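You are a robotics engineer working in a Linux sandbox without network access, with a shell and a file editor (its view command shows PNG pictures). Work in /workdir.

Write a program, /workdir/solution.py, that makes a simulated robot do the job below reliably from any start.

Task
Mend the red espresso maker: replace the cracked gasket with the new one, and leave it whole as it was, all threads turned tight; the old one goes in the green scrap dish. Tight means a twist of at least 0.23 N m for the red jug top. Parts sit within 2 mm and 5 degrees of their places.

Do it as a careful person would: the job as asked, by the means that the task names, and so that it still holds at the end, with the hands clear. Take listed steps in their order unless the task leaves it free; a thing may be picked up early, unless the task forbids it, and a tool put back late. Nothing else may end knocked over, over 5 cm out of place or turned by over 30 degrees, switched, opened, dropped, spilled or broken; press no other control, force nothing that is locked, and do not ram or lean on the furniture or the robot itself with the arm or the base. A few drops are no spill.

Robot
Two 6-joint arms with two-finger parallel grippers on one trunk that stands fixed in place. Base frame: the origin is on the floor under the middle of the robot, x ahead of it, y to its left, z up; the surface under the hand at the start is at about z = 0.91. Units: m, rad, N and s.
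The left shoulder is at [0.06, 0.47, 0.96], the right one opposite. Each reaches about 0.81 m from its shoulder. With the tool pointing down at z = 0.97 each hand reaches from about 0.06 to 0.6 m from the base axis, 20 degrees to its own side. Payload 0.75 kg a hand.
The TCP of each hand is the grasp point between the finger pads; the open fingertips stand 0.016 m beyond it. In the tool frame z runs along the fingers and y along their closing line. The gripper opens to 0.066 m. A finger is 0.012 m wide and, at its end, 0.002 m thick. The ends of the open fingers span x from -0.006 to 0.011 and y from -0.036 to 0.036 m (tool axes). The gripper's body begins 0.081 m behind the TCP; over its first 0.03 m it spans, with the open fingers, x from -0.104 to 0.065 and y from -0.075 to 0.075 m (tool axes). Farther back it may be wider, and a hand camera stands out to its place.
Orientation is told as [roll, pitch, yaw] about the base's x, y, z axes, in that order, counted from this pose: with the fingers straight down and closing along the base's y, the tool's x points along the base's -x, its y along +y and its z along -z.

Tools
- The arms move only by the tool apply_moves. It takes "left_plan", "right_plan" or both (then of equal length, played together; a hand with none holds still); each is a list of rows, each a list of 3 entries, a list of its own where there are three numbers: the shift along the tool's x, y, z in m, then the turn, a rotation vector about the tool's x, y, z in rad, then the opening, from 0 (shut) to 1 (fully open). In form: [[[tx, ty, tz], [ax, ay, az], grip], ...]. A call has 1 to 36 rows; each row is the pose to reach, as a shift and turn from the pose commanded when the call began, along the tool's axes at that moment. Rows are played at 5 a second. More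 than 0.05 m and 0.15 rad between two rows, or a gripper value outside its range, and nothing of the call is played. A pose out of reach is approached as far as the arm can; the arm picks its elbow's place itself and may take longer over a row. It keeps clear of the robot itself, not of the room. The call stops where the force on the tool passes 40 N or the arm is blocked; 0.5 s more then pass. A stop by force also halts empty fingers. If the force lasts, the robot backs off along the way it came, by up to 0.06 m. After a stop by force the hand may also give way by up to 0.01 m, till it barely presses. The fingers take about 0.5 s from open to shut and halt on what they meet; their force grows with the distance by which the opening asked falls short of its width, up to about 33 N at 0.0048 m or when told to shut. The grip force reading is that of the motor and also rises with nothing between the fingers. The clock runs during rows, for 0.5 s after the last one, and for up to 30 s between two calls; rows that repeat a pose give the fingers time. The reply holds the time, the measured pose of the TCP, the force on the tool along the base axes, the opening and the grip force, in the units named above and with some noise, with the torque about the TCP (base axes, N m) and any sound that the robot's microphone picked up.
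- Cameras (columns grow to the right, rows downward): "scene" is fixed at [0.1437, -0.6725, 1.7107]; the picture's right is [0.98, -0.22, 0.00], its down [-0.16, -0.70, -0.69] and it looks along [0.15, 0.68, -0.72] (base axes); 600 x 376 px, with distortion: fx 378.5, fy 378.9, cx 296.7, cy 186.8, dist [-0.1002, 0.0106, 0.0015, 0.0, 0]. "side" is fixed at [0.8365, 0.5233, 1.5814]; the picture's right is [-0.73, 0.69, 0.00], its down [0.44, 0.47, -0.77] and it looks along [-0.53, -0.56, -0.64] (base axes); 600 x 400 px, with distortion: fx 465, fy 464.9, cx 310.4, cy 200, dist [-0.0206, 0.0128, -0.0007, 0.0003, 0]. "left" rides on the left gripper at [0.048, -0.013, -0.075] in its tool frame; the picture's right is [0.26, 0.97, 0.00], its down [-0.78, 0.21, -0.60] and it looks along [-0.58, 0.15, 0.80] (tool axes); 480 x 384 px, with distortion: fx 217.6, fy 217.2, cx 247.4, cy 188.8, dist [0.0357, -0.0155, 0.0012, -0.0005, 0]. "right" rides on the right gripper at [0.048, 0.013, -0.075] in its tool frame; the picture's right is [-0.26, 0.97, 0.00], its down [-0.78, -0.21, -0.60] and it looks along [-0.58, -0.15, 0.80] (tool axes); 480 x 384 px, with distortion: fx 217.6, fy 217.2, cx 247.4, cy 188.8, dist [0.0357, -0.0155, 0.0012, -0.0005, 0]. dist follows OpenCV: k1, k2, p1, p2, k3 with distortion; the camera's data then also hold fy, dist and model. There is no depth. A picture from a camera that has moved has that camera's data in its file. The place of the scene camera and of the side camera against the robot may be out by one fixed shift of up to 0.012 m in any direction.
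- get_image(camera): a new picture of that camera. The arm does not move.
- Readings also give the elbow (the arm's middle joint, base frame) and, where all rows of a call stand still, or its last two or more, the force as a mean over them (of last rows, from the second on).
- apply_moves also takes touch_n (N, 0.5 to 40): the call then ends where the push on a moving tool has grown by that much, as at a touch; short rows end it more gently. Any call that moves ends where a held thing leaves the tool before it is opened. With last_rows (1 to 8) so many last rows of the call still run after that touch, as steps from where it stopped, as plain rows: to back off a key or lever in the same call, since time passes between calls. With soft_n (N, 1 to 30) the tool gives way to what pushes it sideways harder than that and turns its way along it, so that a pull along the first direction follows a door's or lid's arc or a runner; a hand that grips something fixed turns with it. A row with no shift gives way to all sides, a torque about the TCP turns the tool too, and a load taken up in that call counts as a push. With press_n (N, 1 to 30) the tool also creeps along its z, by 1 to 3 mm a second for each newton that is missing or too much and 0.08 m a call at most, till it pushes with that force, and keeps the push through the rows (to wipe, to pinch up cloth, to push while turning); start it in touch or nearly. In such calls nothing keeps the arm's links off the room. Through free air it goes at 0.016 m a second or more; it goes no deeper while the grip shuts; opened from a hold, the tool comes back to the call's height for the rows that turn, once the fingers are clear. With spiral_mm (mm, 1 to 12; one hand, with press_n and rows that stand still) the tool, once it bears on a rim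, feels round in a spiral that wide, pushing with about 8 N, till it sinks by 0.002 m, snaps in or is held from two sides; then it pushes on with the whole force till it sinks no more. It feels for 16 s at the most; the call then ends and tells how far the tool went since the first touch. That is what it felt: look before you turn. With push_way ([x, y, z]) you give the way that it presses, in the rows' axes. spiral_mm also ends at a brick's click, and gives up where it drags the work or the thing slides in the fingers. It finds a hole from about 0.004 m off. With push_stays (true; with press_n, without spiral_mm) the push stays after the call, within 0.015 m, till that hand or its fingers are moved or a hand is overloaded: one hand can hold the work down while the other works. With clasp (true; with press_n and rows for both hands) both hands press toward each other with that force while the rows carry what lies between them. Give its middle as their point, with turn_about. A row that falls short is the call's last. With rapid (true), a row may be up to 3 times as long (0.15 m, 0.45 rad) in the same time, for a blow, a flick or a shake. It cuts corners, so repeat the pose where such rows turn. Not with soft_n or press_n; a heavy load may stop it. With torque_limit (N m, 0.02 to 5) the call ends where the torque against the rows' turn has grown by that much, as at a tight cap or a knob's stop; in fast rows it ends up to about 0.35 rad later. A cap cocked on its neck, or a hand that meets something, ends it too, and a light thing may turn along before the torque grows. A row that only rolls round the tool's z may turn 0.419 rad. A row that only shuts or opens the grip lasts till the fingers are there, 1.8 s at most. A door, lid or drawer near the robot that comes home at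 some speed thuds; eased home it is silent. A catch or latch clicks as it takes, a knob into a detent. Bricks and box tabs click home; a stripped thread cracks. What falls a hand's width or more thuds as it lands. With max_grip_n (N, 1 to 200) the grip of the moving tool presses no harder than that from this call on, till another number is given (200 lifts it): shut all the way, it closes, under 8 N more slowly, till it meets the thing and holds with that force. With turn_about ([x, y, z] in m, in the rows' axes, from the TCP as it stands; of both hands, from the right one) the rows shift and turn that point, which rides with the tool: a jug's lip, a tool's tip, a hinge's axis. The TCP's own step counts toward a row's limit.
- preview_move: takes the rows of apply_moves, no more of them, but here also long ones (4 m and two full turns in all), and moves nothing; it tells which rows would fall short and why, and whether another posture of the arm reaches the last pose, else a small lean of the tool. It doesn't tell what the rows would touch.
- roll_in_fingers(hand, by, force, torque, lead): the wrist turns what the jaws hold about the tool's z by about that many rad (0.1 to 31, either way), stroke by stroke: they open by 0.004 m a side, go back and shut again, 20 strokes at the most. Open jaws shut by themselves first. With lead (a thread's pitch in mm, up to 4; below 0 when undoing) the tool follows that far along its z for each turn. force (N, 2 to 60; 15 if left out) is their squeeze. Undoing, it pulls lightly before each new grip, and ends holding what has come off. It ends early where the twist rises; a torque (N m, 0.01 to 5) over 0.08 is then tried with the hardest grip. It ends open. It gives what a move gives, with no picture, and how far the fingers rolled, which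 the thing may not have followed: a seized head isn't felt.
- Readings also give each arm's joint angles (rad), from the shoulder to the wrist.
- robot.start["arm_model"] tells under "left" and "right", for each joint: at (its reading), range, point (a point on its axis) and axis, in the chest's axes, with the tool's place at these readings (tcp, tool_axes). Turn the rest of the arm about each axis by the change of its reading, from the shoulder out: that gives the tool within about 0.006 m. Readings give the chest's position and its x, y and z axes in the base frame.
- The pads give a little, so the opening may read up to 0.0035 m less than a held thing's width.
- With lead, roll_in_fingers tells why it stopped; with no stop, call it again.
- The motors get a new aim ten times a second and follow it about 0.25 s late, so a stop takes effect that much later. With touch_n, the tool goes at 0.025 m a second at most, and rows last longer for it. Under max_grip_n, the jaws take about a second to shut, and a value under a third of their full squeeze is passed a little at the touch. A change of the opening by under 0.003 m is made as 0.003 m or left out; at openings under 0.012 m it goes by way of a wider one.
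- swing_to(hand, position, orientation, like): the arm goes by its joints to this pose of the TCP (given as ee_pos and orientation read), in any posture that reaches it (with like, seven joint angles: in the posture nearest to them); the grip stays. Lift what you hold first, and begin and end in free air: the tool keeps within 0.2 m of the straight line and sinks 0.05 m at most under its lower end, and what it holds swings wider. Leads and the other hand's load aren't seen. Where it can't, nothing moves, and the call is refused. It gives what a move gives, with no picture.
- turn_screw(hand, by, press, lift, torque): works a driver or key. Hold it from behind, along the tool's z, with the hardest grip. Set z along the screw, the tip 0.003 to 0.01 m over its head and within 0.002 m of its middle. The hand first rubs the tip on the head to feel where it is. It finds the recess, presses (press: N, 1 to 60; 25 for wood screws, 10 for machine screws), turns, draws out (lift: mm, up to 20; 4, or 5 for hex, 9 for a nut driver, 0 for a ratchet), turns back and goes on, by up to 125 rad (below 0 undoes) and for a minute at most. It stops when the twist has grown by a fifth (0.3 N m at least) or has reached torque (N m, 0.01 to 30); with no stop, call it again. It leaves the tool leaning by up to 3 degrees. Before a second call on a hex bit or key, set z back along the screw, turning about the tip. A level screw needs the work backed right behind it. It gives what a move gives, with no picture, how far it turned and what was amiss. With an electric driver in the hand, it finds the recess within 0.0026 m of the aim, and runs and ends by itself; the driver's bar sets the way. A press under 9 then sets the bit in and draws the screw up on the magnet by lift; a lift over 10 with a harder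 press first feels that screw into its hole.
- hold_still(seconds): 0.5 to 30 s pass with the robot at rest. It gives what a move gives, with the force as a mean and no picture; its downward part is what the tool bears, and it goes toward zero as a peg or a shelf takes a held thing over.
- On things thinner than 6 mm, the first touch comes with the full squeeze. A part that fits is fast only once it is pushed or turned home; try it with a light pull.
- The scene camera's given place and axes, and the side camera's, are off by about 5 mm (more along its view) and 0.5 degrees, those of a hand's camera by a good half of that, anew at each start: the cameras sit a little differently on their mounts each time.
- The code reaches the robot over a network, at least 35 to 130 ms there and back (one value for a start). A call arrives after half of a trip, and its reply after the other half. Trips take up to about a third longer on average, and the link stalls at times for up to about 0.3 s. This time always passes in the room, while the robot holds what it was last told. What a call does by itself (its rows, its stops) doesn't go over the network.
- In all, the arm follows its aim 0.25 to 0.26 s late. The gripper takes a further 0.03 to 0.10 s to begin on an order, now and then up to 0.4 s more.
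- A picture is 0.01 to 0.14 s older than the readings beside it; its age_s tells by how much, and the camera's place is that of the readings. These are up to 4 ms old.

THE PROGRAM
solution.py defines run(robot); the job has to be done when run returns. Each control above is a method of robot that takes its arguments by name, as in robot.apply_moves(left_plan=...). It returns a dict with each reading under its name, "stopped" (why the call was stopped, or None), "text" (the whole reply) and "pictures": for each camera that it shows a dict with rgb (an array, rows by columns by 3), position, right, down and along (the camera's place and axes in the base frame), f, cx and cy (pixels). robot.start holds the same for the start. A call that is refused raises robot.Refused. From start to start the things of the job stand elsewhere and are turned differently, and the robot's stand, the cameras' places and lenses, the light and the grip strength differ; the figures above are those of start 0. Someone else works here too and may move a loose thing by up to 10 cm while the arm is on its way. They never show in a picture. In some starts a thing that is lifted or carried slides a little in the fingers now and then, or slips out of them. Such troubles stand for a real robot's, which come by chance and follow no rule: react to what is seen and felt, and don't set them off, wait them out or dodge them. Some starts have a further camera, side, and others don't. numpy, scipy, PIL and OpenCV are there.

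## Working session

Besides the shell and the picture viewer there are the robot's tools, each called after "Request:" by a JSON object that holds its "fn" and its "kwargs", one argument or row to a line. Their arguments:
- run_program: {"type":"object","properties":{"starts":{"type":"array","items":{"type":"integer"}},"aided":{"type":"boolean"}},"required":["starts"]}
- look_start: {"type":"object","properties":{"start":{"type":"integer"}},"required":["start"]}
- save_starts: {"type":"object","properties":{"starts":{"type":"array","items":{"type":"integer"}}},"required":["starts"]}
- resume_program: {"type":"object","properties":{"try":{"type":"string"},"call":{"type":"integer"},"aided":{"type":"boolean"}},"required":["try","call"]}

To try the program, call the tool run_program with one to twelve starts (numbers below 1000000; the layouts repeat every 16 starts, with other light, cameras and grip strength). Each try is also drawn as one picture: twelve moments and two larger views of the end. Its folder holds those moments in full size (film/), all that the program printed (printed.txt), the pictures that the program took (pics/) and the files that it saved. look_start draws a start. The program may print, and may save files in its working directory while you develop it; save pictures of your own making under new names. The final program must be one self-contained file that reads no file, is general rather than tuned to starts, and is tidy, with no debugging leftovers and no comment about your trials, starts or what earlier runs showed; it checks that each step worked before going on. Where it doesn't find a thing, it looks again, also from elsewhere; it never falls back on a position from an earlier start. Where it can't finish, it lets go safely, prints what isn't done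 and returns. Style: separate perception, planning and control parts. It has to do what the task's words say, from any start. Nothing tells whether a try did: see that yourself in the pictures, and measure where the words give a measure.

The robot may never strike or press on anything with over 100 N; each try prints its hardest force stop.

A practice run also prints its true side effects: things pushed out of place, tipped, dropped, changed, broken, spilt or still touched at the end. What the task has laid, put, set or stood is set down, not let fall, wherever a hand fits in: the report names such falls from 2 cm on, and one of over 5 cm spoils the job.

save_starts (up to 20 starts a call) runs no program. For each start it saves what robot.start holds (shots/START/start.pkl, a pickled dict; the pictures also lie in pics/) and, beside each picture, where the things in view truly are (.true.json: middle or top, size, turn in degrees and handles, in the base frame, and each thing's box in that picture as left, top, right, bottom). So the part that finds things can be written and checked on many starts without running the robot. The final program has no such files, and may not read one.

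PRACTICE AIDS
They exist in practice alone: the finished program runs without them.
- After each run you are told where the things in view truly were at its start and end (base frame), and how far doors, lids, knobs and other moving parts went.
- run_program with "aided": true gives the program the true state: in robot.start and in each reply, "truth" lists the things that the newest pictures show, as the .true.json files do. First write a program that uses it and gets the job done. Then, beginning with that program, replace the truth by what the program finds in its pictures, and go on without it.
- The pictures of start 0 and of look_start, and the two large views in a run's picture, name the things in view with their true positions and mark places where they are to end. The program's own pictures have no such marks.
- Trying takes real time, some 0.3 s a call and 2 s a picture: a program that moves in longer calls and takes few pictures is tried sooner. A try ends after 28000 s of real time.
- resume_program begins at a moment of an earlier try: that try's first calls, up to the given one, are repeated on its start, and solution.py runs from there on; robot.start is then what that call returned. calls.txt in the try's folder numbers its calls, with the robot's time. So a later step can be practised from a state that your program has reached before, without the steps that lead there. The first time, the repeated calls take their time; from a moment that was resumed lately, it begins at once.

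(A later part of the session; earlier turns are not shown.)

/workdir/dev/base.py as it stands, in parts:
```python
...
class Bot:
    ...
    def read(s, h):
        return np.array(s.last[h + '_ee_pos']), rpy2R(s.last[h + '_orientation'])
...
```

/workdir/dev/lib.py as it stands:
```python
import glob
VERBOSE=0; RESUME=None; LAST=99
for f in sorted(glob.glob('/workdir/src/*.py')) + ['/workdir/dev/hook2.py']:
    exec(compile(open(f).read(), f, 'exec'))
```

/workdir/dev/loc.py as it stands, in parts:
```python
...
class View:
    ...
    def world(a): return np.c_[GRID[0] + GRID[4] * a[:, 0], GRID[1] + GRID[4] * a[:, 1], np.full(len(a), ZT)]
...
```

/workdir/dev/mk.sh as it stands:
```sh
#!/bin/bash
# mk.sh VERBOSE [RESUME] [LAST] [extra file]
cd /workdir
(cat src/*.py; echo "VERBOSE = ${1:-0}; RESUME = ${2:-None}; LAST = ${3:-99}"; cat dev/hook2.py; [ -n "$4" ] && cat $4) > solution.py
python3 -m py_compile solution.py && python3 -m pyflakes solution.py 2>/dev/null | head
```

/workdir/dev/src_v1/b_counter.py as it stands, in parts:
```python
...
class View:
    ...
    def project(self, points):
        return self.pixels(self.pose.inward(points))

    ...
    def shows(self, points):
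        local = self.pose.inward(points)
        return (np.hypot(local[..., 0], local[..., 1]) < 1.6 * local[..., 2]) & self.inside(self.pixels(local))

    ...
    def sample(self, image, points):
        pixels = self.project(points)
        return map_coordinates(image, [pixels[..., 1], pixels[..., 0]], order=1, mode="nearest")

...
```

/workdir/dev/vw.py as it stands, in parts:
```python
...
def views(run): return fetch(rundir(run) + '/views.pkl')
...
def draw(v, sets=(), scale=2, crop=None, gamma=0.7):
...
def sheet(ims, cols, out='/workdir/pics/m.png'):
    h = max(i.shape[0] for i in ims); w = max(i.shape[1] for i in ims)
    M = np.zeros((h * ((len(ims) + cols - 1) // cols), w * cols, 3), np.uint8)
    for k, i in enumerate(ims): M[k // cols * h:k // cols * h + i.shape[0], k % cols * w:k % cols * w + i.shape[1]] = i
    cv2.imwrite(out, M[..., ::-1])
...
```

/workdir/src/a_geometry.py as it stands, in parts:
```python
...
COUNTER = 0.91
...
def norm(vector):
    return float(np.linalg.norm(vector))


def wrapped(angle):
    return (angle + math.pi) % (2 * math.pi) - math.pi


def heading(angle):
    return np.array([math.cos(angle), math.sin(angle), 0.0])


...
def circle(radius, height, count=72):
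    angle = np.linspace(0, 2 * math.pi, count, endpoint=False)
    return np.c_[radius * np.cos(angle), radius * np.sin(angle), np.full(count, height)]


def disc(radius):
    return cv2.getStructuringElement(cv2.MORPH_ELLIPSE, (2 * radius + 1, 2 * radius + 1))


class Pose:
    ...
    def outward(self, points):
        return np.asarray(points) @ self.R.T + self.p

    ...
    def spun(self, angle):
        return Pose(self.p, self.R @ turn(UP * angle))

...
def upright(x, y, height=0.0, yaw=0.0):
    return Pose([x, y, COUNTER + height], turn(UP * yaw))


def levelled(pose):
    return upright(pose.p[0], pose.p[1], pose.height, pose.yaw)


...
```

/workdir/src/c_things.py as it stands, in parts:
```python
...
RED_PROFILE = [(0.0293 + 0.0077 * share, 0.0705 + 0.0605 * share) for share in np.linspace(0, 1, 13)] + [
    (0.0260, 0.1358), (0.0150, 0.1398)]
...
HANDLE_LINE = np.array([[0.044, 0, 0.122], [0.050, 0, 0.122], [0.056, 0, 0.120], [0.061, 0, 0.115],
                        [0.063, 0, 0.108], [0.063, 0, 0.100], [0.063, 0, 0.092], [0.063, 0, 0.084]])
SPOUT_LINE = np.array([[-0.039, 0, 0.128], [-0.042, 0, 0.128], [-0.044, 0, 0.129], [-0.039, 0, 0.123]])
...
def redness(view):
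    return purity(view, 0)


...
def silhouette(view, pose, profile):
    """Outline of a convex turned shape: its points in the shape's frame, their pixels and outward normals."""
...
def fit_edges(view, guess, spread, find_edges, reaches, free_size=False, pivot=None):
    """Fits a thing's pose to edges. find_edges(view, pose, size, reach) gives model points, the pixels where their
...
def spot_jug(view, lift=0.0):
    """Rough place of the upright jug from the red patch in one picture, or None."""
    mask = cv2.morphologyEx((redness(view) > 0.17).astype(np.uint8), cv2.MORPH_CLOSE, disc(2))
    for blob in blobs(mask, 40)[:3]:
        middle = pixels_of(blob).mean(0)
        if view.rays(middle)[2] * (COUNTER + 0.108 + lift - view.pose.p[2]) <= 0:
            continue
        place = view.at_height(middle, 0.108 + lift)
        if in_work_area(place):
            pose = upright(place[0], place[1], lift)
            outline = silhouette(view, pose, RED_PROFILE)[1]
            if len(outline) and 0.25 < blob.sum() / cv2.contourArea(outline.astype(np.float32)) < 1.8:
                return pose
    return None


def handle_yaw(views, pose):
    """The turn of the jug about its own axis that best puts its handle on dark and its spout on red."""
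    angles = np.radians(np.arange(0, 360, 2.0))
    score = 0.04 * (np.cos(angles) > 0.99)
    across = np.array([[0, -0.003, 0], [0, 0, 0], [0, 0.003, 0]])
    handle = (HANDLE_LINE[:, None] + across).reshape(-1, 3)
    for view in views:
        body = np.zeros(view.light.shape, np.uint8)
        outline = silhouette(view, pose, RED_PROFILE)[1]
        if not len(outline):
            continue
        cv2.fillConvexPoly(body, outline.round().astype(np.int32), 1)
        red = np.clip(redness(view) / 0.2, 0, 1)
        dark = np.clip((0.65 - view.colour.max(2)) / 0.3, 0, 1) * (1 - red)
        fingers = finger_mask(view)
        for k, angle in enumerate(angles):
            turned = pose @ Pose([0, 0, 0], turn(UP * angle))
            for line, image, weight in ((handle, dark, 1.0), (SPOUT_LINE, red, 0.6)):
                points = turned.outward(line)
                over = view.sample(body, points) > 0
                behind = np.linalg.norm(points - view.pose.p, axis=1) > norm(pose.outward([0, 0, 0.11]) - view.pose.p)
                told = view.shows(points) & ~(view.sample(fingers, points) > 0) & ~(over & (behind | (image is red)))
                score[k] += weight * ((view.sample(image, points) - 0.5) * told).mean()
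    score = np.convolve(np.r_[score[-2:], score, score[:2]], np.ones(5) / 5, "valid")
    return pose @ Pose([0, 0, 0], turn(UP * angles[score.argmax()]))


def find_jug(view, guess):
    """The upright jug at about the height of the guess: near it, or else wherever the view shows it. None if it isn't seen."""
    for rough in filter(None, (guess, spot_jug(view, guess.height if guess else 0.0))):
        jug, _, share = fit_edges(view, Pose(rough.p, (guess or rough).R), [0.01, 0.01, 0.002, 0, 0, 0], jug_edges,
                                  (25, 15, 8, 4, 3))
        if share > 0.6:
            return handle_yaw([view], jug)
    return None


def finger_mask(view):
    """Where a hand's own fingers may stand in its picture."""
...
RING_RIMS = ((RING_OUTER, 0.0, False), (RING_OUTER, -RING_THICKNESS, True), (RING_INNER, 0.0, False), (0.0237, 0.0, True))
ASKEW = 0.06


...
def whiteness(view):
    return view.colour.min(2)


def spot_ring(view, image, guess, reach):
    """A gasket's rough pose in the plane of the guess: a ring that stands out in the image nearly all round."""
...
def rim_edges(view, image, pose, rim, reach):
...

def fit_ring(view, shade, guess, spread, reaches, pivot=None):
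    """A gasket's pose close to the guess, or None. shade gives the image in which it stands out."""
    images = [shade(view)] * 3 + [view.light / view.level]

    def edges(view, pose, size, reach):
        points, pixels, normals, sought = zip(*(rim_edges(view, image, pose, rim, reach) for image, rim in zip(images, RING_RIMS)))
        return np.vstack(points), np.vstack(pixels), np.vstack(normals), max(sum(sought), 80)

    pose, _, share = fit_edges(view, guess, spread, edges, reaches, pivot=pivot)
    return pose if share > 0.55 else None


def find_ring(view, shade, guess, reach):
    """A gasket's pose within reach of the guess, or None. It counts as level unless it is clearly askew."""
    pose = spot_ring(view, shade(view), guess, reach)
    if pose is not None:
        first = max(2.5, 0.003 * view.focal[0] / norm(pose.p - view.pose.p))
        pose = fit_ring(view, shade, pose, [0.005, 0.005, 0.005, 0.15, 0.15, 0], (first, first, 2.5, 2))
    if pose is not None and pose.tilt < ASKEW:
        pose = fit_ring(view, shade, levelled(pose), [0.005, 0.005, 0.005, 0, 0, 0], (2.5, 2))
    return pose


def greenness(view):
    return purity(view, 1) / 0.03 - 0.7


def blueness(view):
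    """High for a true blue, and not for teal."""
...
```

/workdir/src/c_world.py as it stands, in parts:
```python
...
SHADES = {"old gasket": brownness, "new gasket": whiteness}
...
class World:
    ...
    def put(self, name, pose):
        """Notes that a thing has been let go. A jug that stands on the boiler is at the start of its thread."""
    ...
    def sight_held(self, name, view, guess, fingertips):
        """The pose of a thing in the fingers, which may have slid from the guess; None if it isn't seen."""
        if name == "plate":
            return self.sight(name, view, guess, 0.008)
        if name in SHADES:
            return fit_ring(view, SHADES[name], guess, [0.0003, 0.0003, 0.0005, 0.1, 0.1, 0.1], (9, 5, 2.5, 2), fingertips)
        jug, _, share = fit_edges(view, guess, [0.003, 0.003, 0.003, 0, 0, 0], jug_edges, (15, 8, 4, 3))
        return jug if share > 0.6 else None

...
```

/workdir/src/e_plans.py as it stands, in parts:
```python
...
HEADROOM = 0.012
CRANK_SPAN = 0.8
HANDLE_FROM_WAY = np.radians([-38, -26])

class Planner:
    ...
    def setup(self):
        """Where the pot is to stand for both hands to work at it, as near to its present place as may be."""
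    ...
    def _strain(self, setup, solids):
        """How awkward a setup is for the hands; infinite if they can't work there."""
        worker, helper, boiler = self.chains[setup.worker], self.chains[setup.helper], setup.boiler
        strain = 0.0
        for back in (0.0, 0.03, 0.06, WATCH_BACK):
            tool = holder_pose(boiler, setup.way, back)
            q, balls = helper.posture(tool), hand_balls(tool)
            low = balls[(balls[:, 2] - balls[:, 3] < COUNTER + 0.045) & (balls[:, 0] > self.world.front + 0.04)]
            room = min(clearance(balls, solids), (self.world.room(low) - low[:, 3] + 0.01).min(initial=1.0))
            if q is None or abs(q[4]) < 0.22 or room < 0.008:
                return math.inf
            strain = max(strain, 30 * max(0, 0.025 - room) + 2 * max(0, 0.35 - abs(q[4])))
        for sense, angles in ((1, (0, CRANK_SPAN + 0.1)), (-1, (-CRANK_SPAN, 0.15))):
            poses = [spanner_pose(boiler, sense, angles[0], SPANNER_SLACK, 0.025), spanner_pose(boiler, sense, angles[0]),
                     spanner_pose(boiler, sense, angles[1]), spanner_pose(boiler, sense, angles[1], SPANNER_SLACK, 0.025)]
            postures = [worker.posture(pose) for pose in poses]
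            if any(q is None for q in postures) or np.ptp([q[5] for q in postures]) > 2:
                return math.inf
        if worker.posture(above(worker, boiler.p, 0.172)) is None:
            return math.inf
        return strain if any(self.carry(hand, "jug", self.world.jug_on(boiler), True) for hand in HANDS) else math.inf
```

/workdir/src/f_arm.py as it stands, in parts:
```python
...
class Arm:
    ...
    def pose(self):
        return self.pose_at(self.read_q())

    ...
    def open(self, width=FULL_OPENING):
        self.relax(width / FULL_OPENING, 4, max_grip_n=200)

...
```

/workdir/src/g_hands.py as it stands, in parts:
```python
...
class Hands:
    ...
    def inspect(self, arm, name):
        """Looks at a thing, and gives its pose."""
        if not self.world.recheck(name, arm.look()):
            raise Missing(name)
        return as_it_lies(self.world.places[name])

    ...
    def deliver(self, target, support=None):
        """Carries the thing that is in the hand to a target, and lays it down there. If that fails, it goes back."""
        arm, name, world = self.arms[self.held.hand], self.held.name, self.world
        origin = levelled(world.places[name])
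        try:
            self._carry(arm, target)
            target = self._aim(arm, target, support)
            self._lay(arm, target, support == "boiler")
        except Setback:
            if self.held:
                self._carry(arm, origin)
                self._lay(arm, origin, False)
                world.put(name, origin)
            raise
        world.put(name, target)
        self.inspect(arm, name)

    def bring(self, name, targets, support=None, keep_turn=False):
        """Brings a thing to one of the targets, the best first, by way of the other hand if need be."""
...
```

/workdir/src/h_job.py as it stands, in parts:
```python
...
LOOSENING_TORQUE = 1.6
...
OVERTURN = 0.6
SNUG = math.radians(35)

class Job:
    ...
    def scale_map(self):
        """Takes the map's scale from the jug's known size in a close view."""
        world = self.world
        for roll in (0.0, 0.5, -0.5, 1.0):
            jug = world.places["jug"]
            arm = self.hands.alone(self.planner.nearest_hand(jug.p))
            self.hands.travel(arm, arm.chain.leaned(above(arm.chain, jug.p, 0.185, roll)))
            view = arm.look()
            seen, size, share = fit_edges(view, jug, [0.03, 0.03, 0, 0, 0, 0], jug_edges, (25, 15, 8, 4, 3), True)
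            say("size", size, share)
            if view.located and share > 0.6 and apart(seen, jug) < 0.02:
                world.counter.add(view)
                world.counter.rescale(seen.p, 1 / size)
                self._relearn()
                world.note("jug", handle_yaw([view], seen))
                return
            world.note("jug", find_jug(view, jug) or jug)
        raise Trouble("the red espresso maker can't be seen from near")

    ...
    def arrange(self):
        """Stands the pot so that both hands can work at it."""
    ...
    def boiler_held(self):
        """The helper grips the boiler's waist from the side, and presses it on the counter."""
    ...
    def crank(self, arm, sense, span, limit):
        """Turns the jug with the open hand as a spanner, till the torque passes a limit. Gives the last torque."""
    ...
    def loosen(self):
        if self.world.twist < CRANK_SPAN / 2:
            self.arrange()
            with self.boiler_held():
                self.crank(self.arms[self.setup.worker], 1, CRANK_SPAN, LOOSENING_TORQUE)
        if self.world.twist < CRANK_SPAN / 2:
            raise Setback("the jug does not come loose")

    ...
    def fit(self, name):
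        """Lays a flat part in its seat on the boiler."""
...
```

View /workdir/pics/m.png

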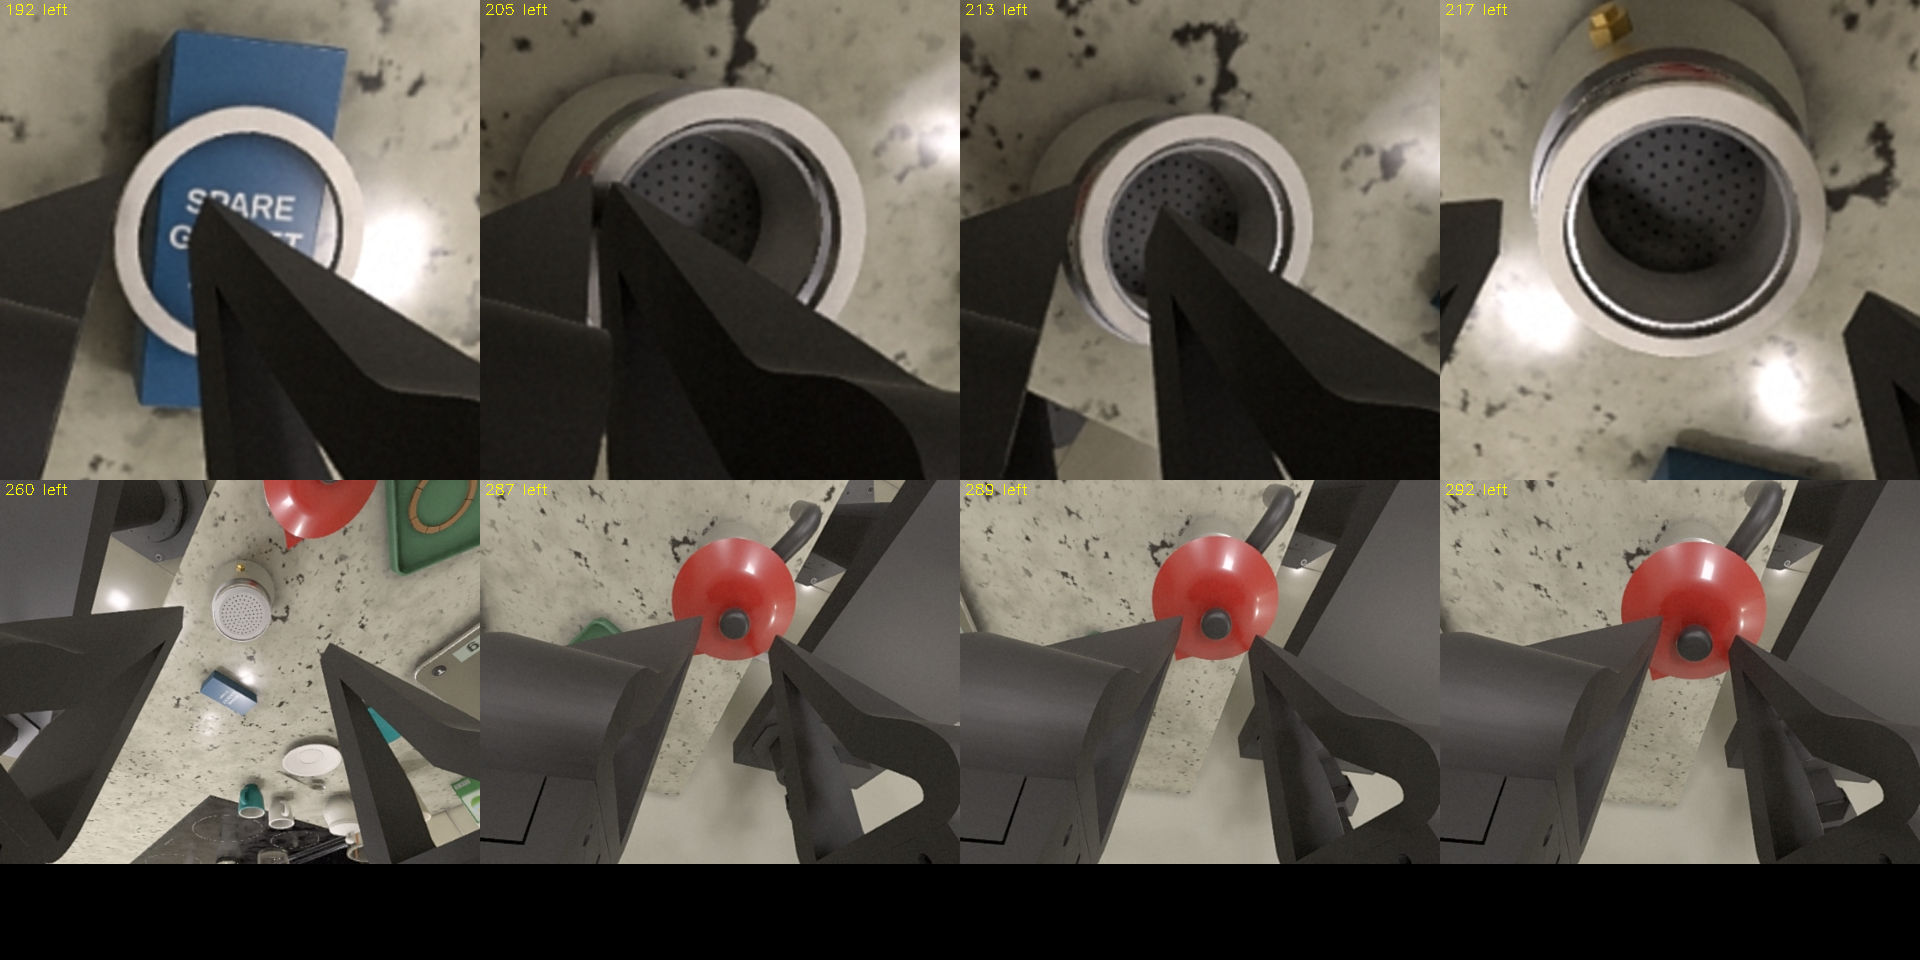

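```bash
cd /workdir; python3 - <<'E'
p='src/c_things.py'; s=open(p).read()
old=s[s.index('def handle_yaw'):s.index('def find_jug')]
new='''def handle_yaw(views, pose):
    """The turn of the jug about its own axis that best puts its handle on a dark band and its spout on red."""
    angles = np.radians(np.arange(0, 360, 2.0))
    score = 0.04 * (np.cos(angles) > 0.99)
    across = np.array([[0, -0.003, 0], [0, 0, 0], [0, 0.003, 0]])
    handle = (HANDLE_LINE[:, None] + across).reshape(-1, 3)
    for view in views:
        body = np.zeros(view.light.shape, np.uint8)
        outline = silhouette(view, pose, RED_PROFILE)[1]
        if not len(outline):
            continue
        cv2.fillConvexPoly(body, outline.round().astype(np.int32), 1)
        red = np.clip(redness(view) / 0.2, 0, 1)
        dark = np.clip((0.65 - view.colour.max(2)) / 0.3, 0, 1) * (1 - red)
        distance = norm(pose.outward([0, 0, 0.11]) - view.pose.p)
        broad = cv2.morphologyEx(dark, cv2.MORPH_OPEN, disc(math.ceil(0.011 * view.focal[0] / distance)))
        signs = ((handle, dark - 0.5 - 0.5 * broad, False), (SPOUT_LINE, 0.6 * (red - 0.5), True))
        fingers = finger_mask(view)
        for k, angle in enumerate(angles):
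            for line, image, like_body in signs:
                points = pose.spun(angle).outward(line)
                behind = np.linalg.norm(points - view.pose.p, axis=1) > distance
                hidden = (view.sample(fingers, points) > 0) | (view.sample(body, points) > 0) & (behind | like_body)
                score[k] += (view.sample(image, points) * (view.shows(points) & ~hidden)).mean()
    score = np.convolve(np.r_[score[-2:], score, score[:2]], np.ones(5) / 5, "valid")
    return pose.spun(angles[score.argmax()])


'''
s=s.replace(old,new)
s=s.replace("def handle_yaw(views, pose):","def handle_yaw(view, pose):")
a=s.index('    for view in views:\n        body'); b=s.index('    score = np.convolve(np.r_[score[-2:]')
body=s[a:b].split('\n')[1:]
body='\n'.join(l[4:] for l in body).replace("    if not len(outline):\n        continue\n","").replace("    outline = silhouette(view, pose, RED_PROFILE)[1]\n    cv2.fillConvexPoly(body, outline.round().astype(np.int32), 1)","    cv2.fillConvexPoly(body, silhouette(view, pose, RED_PROFILE)[1].round().astype(np.int32), 1)")
s=s[:a]+body+s[b:]
s=s.replace("handle_yaw([view], jug)","handle_yaw(view, jug)")
open(p,'w').write(s)
p='src/h_job.py'; s=open(p).read(); s=s.replace("handle_yaw([view], seen)","handle_yaw(view, seen)"); open(p,'w').write(s)
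E
sed -n '/^def handle_yaw/,/^def find_jug/p' src/c_things.py
cat > dev/tj.py <<'E'
exec(open('/workdir/dev/vw.py').read())
def T(v,key):
    return next((t for t in v.truth or [] if key in t['name']),None)
for run in sys.argv[1:]:
  o=[]
  for v in views(run):
    t=T(v,'red jug')
    if not t or not v.located or v.tool.R[2,2]>-0.7: continue
    yaw=math.radians(t['yaw']+180); c=np.array(t['centre'])-0.011*heading(yaw); h=t['foot_top_z'][0]-COUNTER-0.049
    if norm(v.tool.p[:2]-c[:2])>0.06: continue
    j=find_jug(v,upright(c[0],c[1],h,yaw+0.5))
    o.append('%d:%s'%(v.n,j and round(math.degrees(wrapped(j.yaw-yaw)))))
  print(run,' '.join(o))
E
python3 dev/tj.py 030 031 032 037
```

```text
def handle_yaw(view, pose):
    """The turn of the jug about its own axis that best puts its handle on a dark band and its spout on red."""
    angles = np.radians(np.arange(0, 360, 2.0))
    score = 0.04 * (np.cos(angles) > 0.99)
    across = np.array([[0, -0.003, 0], [0, 0, 0], [0, 0.003, 0]])
    handle = (HANDLE_LINE[:, None] + across).reshape(-1, 3)
    body = np.zeros(view.light.shape, np.uint8)
    cv2.fillConvexPoly(body, silhouette(view, pose, RED_PROFILE)[1].round().astype(np.int32), 1)
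    red = np.clip(redness(view) / 0.2, 0, 1)
    dark = np.clip((0.65 - view.colour.max(2)) / 0.3, 0, 1) * (1 - red)
    distance = norm(pose.outward([0, 0, 0.11]) - view.pose.p)
    broad = cv2.morphologyEx(dark, cv2.MORPH_OPEN, disc(math.ceil(0.011 * view.focal[0] / distance)))
    signs = ((handle, dark - 0.5 - 0.5 * broad, False), (SPOUT_LINE, 0.6 * (red - 0.5), True))
    fingers = finger_mask(view)
    for k, angle in enumerate(angles):
        for line, image, like_body in signs:
            points = pose.spun(angle).outward(line)
            behind = np.linalg.norm(points - view.pose.p, axis=1) > distance
            hidden = (view.sample(fingers, points) > 0) | (view.sample(body, points) > 0) & (behind | like_body)
            score[k] += (view.sample(image, points) * (view.shows(points) & ~hidden)).mean()
    score = np.convolve(np.r_[score[-2:], score, score[:2]], np.ones(5) / 5, "valid")
    return pose.spun(angles[score.argmax()])


def find_jug(view, guess):
030 14:-1 17:-1 20:-1 25:-1 30:-1 32:-1 35:1 61:1
031 17:-1 20:-1 26:-1 30:-1 32:-1 35:1 60:1 63:1 82:1 85:1 96:1
032 17:-1 20:-1 24:-1 30:-1 32:-1 35:1 56:1 59:1 81:1 84:1 94:1 97:1 107:-1 110:-1 112:-1 115:-1
037 263:-1 266:-1 271:-47 276:-1 284:1 287:-25 289:-1 292:-1 303:3 305:3 308:3 316:1 318:-1 321:-1 330:1 333:-1 336:-1 345:1 348:-1 351:1 361:1 364:1 367:-1 375:1
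```

```bash
cd /workdir; cat > dev/tr.py <<'E'
exec(open('/workdir/dev/vw.py').read())
def T(v,key):
    return next((t for t in v.truth or [] if key in t['name']),None)
def cases(runs):
  for run in runs:
    for v in views(run):
      for name,key in (('old gasket','cracked'),('new gasket','new gasket')):
        t=T(v,key)
        if not t or not v.located or v.tool.R[2,2]>-0.7 or v.opening<0.008 or norm(v.tool.p[:2]-t['centre'][:2])>0.05: continue
        p=T(v,'plate'); j=T(v,'red jug')
        if p and norm(np.array(p['centre'][:2])-t['centre'][:2])<0.02 or j and norm(np.array(j['centre'][:2])-t['centre'][:2])<0.03: continue
        yield run,v,name,t
if __name__=='__main__':
  for run,v,name,t in cases(sys.argv[1:]):
    h=t['centre'][2]-COUNTER+0.00175; g=upright(t['centre'][0],t['centre'][1],h); t0=time.time()
    r=find_ring(v,SHADES[name],g,0.015)
    print(run,v.n,name,r and '%5.1f %5.1f h%5.1f/%5.1f tilt %4.1f/%s'%(*(1000*(r.p-g.p)[:2]),1000*r.height,1000*h,math.degrees(r.tilt),t.get('tilt')),getattr(find_ring,'info',''))
E
python3 dev/tr.py 033 034 035 036 037
```

```text
033 141 old gasket   2.0   6.7 h 62.8/ 62.7 tilt  0.0/0 
033 145 old gasket   2.1   6.8 h 62.7/ 62.7 tilt  0.0/0 
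033 193 old gasket   2.3   7.2 h 63.1/ 62.7 tilt  0.0/0 
033 253 old gasket   2.1   6.4 h 62.8/ 62.7 tilt 10.9/9 
033 316 old gasket   1.3   6.3 h 63.3/ 62.7 tilt  9.7/9 
034 141 old gasket   2.0   6.7 h 62.9/ 62.7 tilt  0.0/0 
034 147 old gasket   2.1   6.8 h 62.7/ 62.7 tilt  0.0/0 
034 223 old gasket   1.3   6.7 h 63.2/ 62.7 tilt  0.0/0 
035 141 old gasket   2.0   6.7 h 62.8/ 62.7 tilt  0.0/0 
035 144 old gasket   2.0   6.7 h 62.7/ 62.7 tilt  0.0/0 
035 157 old gasket   2.1   6.5 h 62.8/ 62.7 tilt  0.0/0 
035 170 old gasket   2.6   7.2 h 63.3/ 62.7 tilt  7.8/8 
035 172 old gasket   2.5   7.2 h 63.3/ 62.7 tilt  7.4/8 
035 175 old gasket   2.6   7.2 h 63.3/ 62.7 tilt  7.5/8 
035 189 old gasket   3.5   6.8 h  7.2/  7.8 tilt  0.0/0 
036 192 new gasket   1.6   6.1 h 22.6/ 23.8 tilt  3.6/0 
036 196 new gasket   1.6   6.5 h 24.0/ 23.8 tilt  0.0/0 
036 202 new gasket   1.1   6.0 h 23.8/ 23.8 tilt  0.0/0 
036 205 new gasket   1.1   6.1 h 23.9/ 23.8 tilt  0.0/0 
036 214 new gasket   1.7   6.3 h 23.6/ 23.8 tilt  0.0/0 
036 217 new gasket   1.7   6.6 h 23.9/ 23.8 tilt  0.0/0 
036 226 new gasket   1.8   6.4 h 23.6/ 23.8 tilt  0.0/0 
036 230 new gasket   1.8   6.6 h 23.7/ 23.8 tilt  0.0/0 
036 236 new gasket   1.6   6.3 h 23.6/ 23.8 tilt  0.0/0 
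036 239 new gasket   1.6   6.5 h 23.8/ 23.8 tilt  0.0/0 
036 248 new gasket   1.2   5.5 h 22.5/ 23.8 tilt  3.5/0 
036 251 new gasket   1.2   6.0 h 24.2/ 23.8 tilt  0.0/0 
037 192 new gasket   1.6   6.0 h 22.3/ 23.8 tilt  3.6/0 
037 197 new gasket   1.6   6.5 h 24.1/ 23.8 tilt  0.0/0 
037 213 new gasket   3.3   5.1 h 55.0/ 62.7 tilt 10.4/0 
037 217 new gasket   2.2   6.1 h 62.4/ 62.7 tilt  0.0/0 
037 229 new gasket   2.3   6.5 h 63.1/ 62.7 tilt  0.0/0 
```

```bash
cd /workdir; python3 - <<'E'
p='src/c_things.py'; s=open(p).read()
s=s.replace("score = 0.04 * (np.cos(angles) > 0.99)","score = 0.15 * (np.cos(angles) > 0.99)")
old=s[s.index('def fit_ring('):s.index('def greenness')]
new='''def fit_ring(view, shade, guess, spread, reaches, pivot=None):
    """A gasket's pose close to the guess, and the share of its rims that fit. shade gives the image in which it stands out."""
    images = [shade(view)] * 3 + [view.light / view.level]

    def edges(view, pose, size, reach):
        points, pixels, normals, sought = zip(*(rim_edges(view, image, pose, rim, reach) for image, rim in zip(images, RING_RIMS)))
        return np.vstack(points), np.vstack(pixels), np.vstack(normals), max(sum(sought), 80)

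    pose, _, share = fit_edges(view, guess, spread, edges, reaches, pivot=pivot)
    return pose, share


def find_ring(view, shade, guess, reach):
    """A gasket's pose within reach of the guess, or None. It counts as level unless it is clearly askew."""
    rough = spot_ring(view, shade(view), guess, reach)
    if rough is None:
        return None
    first = max(2.5, 0.003 * view.focal[0] / norm(rough.p - view.pose.p))
    askew, askew_share = fit_ring(view, shade, rough, [0.005, 0.005, 0.005, 0.15, 0.15, 0], (first, first, 2.5, 2))
    level, level_share = max((fit_ring(view, shade, levelled(start), [0.005, 0.005, 0.003, 0, 0, 0], (2.5, 2.5, 2))
                              for start in (rough, askew)), key=lambda fit: fit[1])
    find_ring.info = '%.2f %.2f' % (level_share, askew_share)
    if askew.tilt > ASKEW and askew_share > max(RING_FIT, level_share + 0.06):
        return askew
    return level if level_share > RING_FIT else None


'''
s=s.replace(old,new).replace("ASKEW = 0.06\n","ASKEW, RING_FIT = 0.06, 0.55\n")
open(p,'w').write(s)
p='src/c_world.py'; s=open(p).read()
s=s.replace("""            return fit_ring(view, SHADES[name], guess, [0.0003, 0.0003, 0.0005, 0.1, 0.1, 0.1], (9, 5, 2.5, 2), fingertips)
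""","""            ring, share = fit_ring(view, SHADES[name], guess, [0.0003, 0.0003, 0.0005, 0.1, 0.1, 0.1], (9, 5, 2.5, 2), fingertips)
            return ring if share > RING_FIT else None
""")
open(p,'w').write(s)
E
python3 dev/tr.py 033 034 035 036 037
```

```text
033 141 old gasket   2.0   6.7 h 62.8/ 62.7 tilt  0.0/0 1.00 1.00
033 145 old gasket   2.1   6.8 h 62.7/ 62.7 tilt  0.0/0 0.99 0.99
033 193 old gasket   2.3   7.2 h 63.1/ 62.7 tilt  0.0/0 0.99 0.98
033 253 old gasket   2.1   6.4 h 62.8/ 62.7 tilt 10.9/9 0.78 0.90
033 316 old gasket   1.3   6.3 h 63.3/ 62.7 tilt  9.7/9 0.70 0.95
034 141 old gasket   2.0   6.7 h 62.9/ 62.7 tilt  0.0/0 1.00 1.00
034 147 old gasket   2.1   6.8 h 62.7/ 62.7 tilt  0.0/0 0.99 0.99
034 223 old gasket   1.3   6.7 h 63.2/ 62.7 tilt  0.0/0 0.98 0.99
035 141 old gasket   1.9   6.7 h 62.8/ 62.7 tilt  0.0/0 1.00 1.00
035 144 old gasket   2.0   6.7 h 62.7/ 62.7 tilt  0.0/0 1.00 1.00
035 157 old gasket   2.1   6.5 h 62.8/ 62.7 tilt  0.0/0 0.99 0.99
035 170 old gasket   2.6   7.2 h 63.3/ 62.7 tilt  7.8/8 0.83 0.96
035 172 old gasket   2.5   7.2 h 63.3/ 62.7 tilt  7.4/8 0.85 0.97
035 175 old gasket   2.6   7.2 h 63.3/ 62.7 tilt  7.5/8 0.82 0.98
035 189 old gasket   3.5   6.8 h  7.3/  7.8 tilt  0.0/0 1.00 1.00
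036 192 new gasket   1.6   6.1 h 23.6/ 23.8 tilt  0.0/0 0.94 0.94
036 196 new gasket   1.6   6.5 h 24.0/ 23.8 tilt  0.0/0 0.99 1.00
036 202 new gasket   1.1   6.0 h 23.8/ 23.8 tilt  0.0/0 0.92 0.92
036 205 new gasket   1.1   6.1 h 23.9/ 23.8 tilt  0.0/0 0.94 0.94
036 214 new gasket   1.7   6.3 h 23.6/ 23.8 tilt  0.0/0 0.94 0.94
036 217 new gasket   1.7   6.5 h 23.8/ 23.8 tilt  0.0/0 0.94 0.94
036 226 new gasket   1.8   6.4 h 23.6/ 23.8 tilt  0.0/0 0.94 0.94
036 230 new gasket   1.9   6.3 h 23.1/ 23.8 tilt  0.0/0 0.94 0.93
036 236 new gasket   1.6   6.3 h 23.7/ 23.8 tilt  0.0/0 0.94 0.94
036 239 new gasket   1.6   6.3 h 23.5/ 23.8 tilt  0.0/0 0.94 0.94
036 248 new gasket   1.2   5.6 h 23.5/ 23.8 tilt  0.0/0 0.93 0.93
036 251 new gasket   1.2   6.0 h 24.2/ 23.8 tilt  0.0/0 0.97 0.97
037 192 new gasket   1.6   6.1 h 23.6/ 23.8 tilt  0.0/0 0.94 0.93
037 197 new gasket   1.6   6.5 h 24.1/ 23.8 tilt  0.0/0 0.97 0.99
037 213 new gasket   3.3   5.1 h 55.0/ 62.7 tilt 10.4/0 0.90 0.97
037 217 new gasket   2.3   6.1 h 62.3/ 62.7 tilt  0.0/0 0.73 0.76
037 229 new gasket   2.3   6.5 h 63.0/ 62.7 tilt  0.0/0 0.68 0.70
```

```bash
cd /workdir; cat > dev/v3.py <<'E'
exec(open('/workdir/dev/vw.py').read())
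vs={v.n:v for v in views('037')}
ims=[]
for n in (213,217,229):
    v=vs[n]; P=upright(0.3783,0.1253,0.0625)
    im=draw(v,scale=5,crop=(P.p,330),gamma=1); c=((v.project(P.p)+0.5)*5).astype(int)-330
    images=[whiteness(v)]*3+[v.light/v.level]
    for img,rim,col in zip(images,RING_RIMS,((255,0,0),(0,255,0),(0,0,255),(255,0,255))):
        pts,px,nm,so=rim_edges(v,img,P,rim,2.5)
        for a,b in zip(v.project(P.outward(pts)),px):
            a=((a+0.5)*5-c).round().astype(int).tolist(); b=((b+0.5)*5-c).round().astype(int).tolist()
            cv2.line(im,a,b,col,1); cv2.circle(im,b,2,col,-1)
    ims.append(im)
sheet(ims,3)
E
python3 dev/v3.py
```

```text
(no output)
```

View /workdir/pics/m.png

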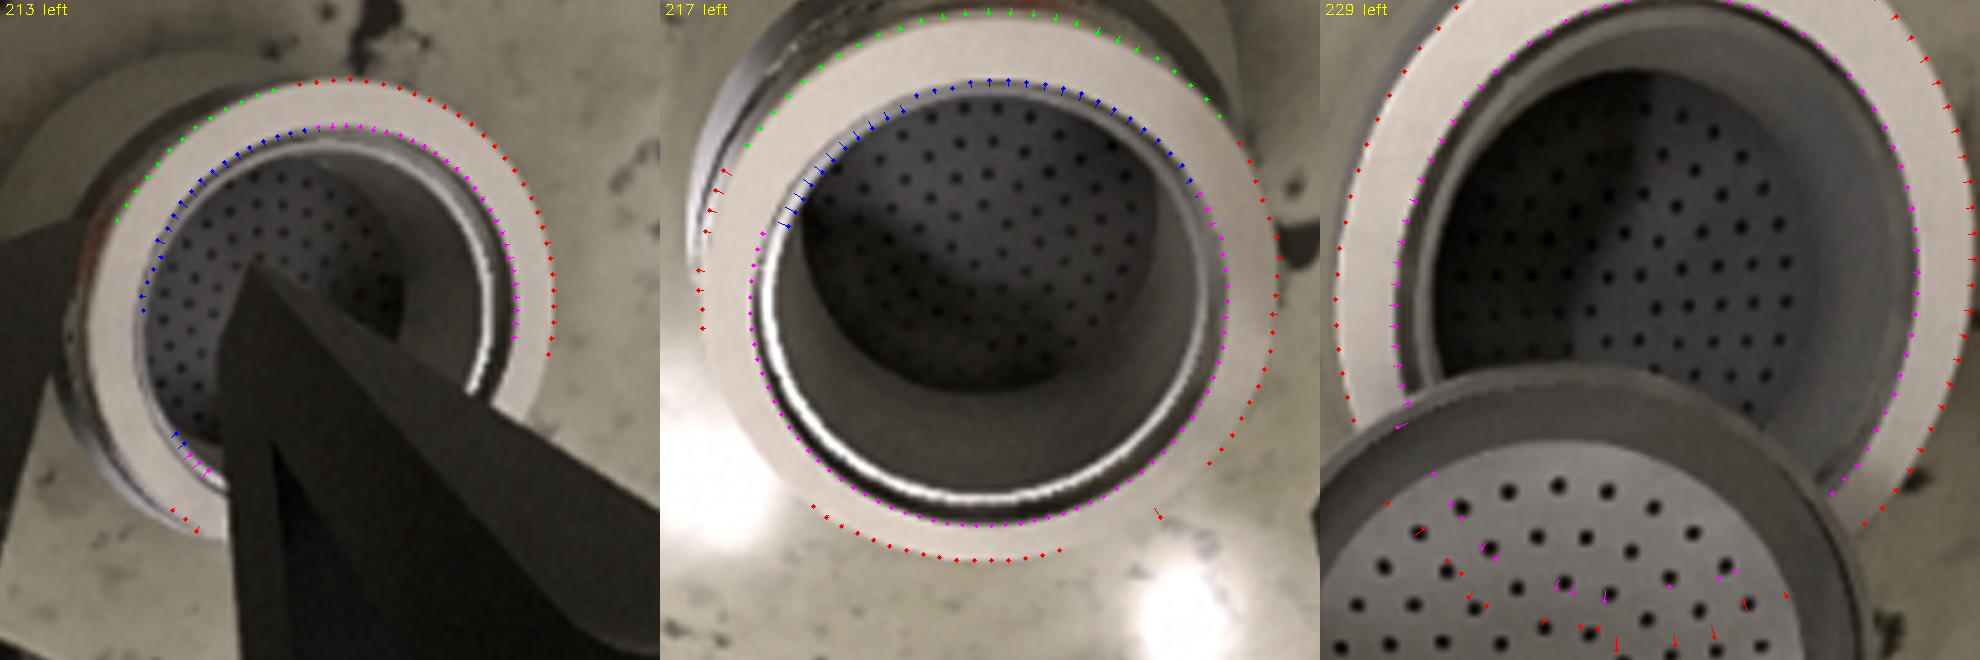

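```bash
cd /workdir; python3 - <<'E'
p='src/c_things.py'; s=open(p).read()
s=s.replace("    find_ring.info = '%.2f %.2f' % (level_share, askew_share)\n","")
open(p,'w').write(s)
p='src/e_plans.py'; s=open(p).read()
s=s.replace("CRANK_SPAN = 0.8\n","CRANK_SPAN = 1.25\n").replace("((1, (0, CRANK_SPAN + 0.1)), (-1, (-CRANK_SPAN, 0.15)))","((1, (0, CRANK_SPAN)), (-1, (-CRANK_SPAN, 0.15)))")
open(p,'w').write(s)
p='src/g_hands.py'; s=open(p).read()
s=s.replace("""        world.put(name, target)
        self.inspect(arm, name)
""","""        world.put(name, target)
        arm.open()
        self.inspect(arm, name)
""")
open(p,'w').write(s)
p='src/h_job.py'; s=open(p).read()
s=s.replace("SNUG = math.radians(35)","SNUG = math.radians(55)")
s=s.replace("""        if self.world.twist < CRANK_SPAN / 2:
            self.arrange()
            with self.boiler_held():
                self.crank(self.arms[self.setup.worker], 1, CRANK_SPAN, LOOSENING_TORQUE)
        if self.world.twist < CRANK_SPAN / 2:
""","""        if self.world.twist < SNUG:
            self.arrange()
            with self.boiler_held():
                self.crank(self.arms[self.setup.worker], 1, CRANK_SPAN - self.world.twist, LOOSENING_TORQUE)
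        if self.world.twist < SNUG:
""")
open(p,'w').write(s)
E
dev/mk.sh 1 '("037",7)' 99
```

```text
(no output)
```

Request:
{"fn": "resume_program", "kwargs": {
  "try": "037_start0",
  "call": 98,
  "aided": true
}}

```text
start 0: the program ran to its end; ended at 331 s after 124 calls; force stops 0; side effects: none; picture: runs/038_start0/film.png
truly, at the start (base frame, m): two-cup boiler middle [0.379, 0.115, 0.939], turned -136.0 degrees; new gasket middle [0.442, -0.023, 0.932], turned -96.0 degrees; red jug top middle [0.387, 0.123, 1.013], turned -136.0 degrees; scrap top [0.485, 0.299, 0.914], turned 148.0 degrees; green scrap dish middle [0.485, 0.299, 0.919], turned 148.0 degrees; spares box middle [0.442, -0.023, 0.92], turned -96.0 degrees; kitchen scale tare button middle [0.664, 0.185, 0.929], slid to -0.0 (shut 0.0, open 0.002)
truly, at the end (base frame, m): two-cup boiler middle [0.378, 0.117, 0.939], turned -135.0 degrees; new gasket middle [0.442, -0.023, 0.932], turned -96.0 degrees; red jug top middle [0.386, 0.124, 1.013], turned -135.0 degrees; scrap top [0.485, 0.299, 0.914], turned 148.0 degrees; green scrap dish middle [0.485, 0.299, 0.919], turned 148.0 degrees
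truly, parts that move: kitchen scale tare button slides from 0 (shut) to 2 (open) mm: -0 at the start, -0 to -0 on the way, -0 at the end; pantry cupboard drawer slides from 0 (shut) to 475 (open) mm: 0 at the start, 0 to 0 on the way, 0 at the end; top cutlery unit drawer slides from 0 (shut) to 475 (open) mm: 0 at the start, 0 to 0 on the way, 0 at the end; second cutlery unit drawer slides from 0 (shut) to 475 (open) mm: 0 at the start, 0 to 0 on the way, 0 at the end
39    held jug (377.8 128.9 h0.8 t0.4 y31) guess (377.9 128.8 h0.9 t0.4 y31) T [0.385, 0.129, 1.013] y-147.0 t0 [0.96, 1.067]
339 jug height 0.0006
343    recheck jug True (377.3 129.3 h1.2 t0.0 y33) T [0.385, 0.129, 1.013] y-147.0 t0 [0.96, 1.067]
345    align True (377.5 129.1 h0.0 t0.0 y18) T [0.375, 0.123, 0.939] y-166.0 t0 [0.91, 0.968]
348    settle True 2 [1.6 1.3 1.9] mm [ 0.5  0.  -0. ] deg
349    align True (377.4 129.2 h0.0 t0.0 y18) T [0.375, 0.123, 0.939] y-166.0 t0 [0.91, 0.968]
351    settle True 1 [ 0.5 -0.4 -0.1] mm [ 0.3 -0.2  0.1] deg
352    align True (377.3 129.3 h0.0 t0.0 y18) T [0.375, 0.123, 0.939] y-166.0 t0 [0.91, 0.968]
355    settle True 2 [ 0.2 -0.2 -0.5] mm [ 0.4  0.1 -0. ] deg
356    align True (377.3 129.2 h0.0 t0.0 y18) T [0.375, 0.123, 0.939] y-166.0 t0 [0.91, 0.968]
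361    settle True 4 [-0.1 -0.   0.5] mm [0.1 0.1 0.3] deg
362    shut 0.0621
362 holder 0.0621
365    recheck jug True (377.1 129.1 h1.6 t0.0 y35) T [0.385, 0.129, 1.013] y-145.0 t0 [0.96, 1.067]
370    settle True 4 [0.3 0.7 0.2] mm [-0.4  0.5  0.1] deg
371    recheck jug True (376.6 128.5 h1.9 t0.0 y35) T [0.384, 0.128, 1.013] y-145.0 t0 [0.96, 1.067]
374    settle True 2 [-0.1 -0.  -0.4] mm [ 0.1 -0.1  0.1] deg
376 crank 0.0900 0.2756 0.0621
377 crank 0.1200 0.2827 0.0621
378 crank 0.1500 0.2922 0.0621
379 crank 0.1800 0.2643 0.0621
380 crank 0.2100 0.2956 0.0621
381 crank 0.2400 0.3565 0.0621
382 crank 0.2700 0.3278 0.0621
383 crank 0.3000 0.3340 0.0621
384 crank 0.3300 0.2075 0.0621
385 crank 0.4200 0.6630 0.0621
389 tight 0.6630 -5.4027
389 == STEP 8 stand the pot where it stood pics 17 399s clock 298.9000
389 carry jug left True (381.5 121.5 h0.0 t0.0 y44)
395    recheck jug True (376.2 127.7 h0.6 t0.0 y15) T [0.385, 0.124, 1.013] y-165.0 t0 [0.959, 1.066]
397    settle True 1 [-0.8  0.5  1.1] mm [0.1 0.1 0.1] deg
398    recheck jug True (376.1 127.7 h1.0 t0.0 y15) T [0.385, 0.124, 1.013] y-165.0 t0 [0.959, 1.066]
399    settle True 1 [-0.5  0.1 -0.6] mm [-0.  -0.1  0.1] deg
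400    shut 0.0150
402    held jug (380.2 123.4 h6.4 t0.8 y44) guess (380.2 123.3 h6.6 t0.8 y44) T [0.387, 0.123, 1.019] y-136.0 t1 [0.965, 1.073]
404    settle True 1 [-0.4  0.1 -2.7] mm [ 0.1 -0.1  0.2] deg
406    held jug (381.0 122.5 h0.6 t0.4 y44) guess (381.1 122.4 h0.6 t0.4 y44) T [0.386, 0.124, 1.013] y-135.0 t0 [0.959, 1.067]
406 jug height 0.0006
410    recheck jug True (380.2 123.3 h0.3 t0.0 y44) T [0.386, 0.124, 1.013] y-135.0 t0 [0.959, 1.066]
411 == DONE pics 22 464s
```

```bash
cd /workdir; head -3 runs/037*/calls.txt; tail -2 runs/037*/calls.txt;  cut -c1-190 runs/038*/printed.txt | grep -v 'settle True' | head -20
```

```text
1 1.3 s swing_to
2 1.4 s get_image
3 3.8 s swing_to
374 532.7 s swing_to
375 532.8 s get_image
287 == STEP 7 screw the jug tight pics 0 0s clock 138.5000
292    recheck jug True (376.2 125.5 h4.4 t0.0 y-138) T [0.384, 0.113, 1.016] y147.0 t0 [0.963, 1.07]
295    recheck jug True (376.1 125.6 h4.4 t0.0 y-136) T [0.384, 0.113, 1.016] y147.0 t0 [0.963, 1.07]
297    shut 0.0151
298 twirl -4.5324 0.1289 -0.0032
304    recheck jug True (375.6 125.9 h1.5 t0.0 y69) T [0.378, 0.13, 1.013] y-112.0 t0 [0.96, 1.067]
304 SETBACK the jug has moved
306    recheck jug True (375.7 125.9 h1.4 t0.0 y69) T [0.378, 0.13, 1.013] y-112.0 t0 [0.96, 1.067]
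309    recheck jug True (375.9 125.8 h1.7 t0.0 y69) T [0.378, 0.13, 1.013] y-112.0 t0 [0.96, 1.067]
316    shut 0.0150
317 twirl -4.5324 0.1913 -0.0009
322    recheck jug True (376.4 127.7 h1.0 t0.0 y173) T [0.363, 0.121, 1.013] y-4.0 t0 [0.96, 1.067]
322 valve (376.4 127.7 h0.0 t0.0 y158) 15.2306
322 setup left (376.4 127.7 h0.0 t0.0 y16) 48.0000
322 carry jug left True (376.4 127.7 h0.2 t0.0 y31)
325    recheck jug True (376.6 127.8 h0.4 t0.0 y175) T [0.363, 0.121, 1.013] y-4.0 t0 [0.96, 1.067]
328    recheck jug True (376.5 127.8 h0.7 t0.0 y175) T [0.363, 0.121, 1.013] y-4.0 t0 [0.96, 1.067]
332    shut 0.0151
335    held jug (372.6 129.7 h8.3 t1.1 y31) guess (372.8 130.1 h8.3 t1.1 y31) T [0.382, 0.128, 1.021] y-148.0 t1 [0.966, 1.075]
339    held jug (377.8 128.9 h0.8 t0.4 y31) guess (377.9 128.8 h0.9 t0.4 y31) T [0.385, 0.129, 1.013] y-147.0 t0 [0.96, 1.067]
```

```bash
cd /workdir; sed -n '286,288p' runs/037*/calls.txt; dev/mk.sh 1 '("037",7)' 99
```

```text
286 413.5 s apply_moves
287 413.6 s get_image
288 415.1 s swing_to
```

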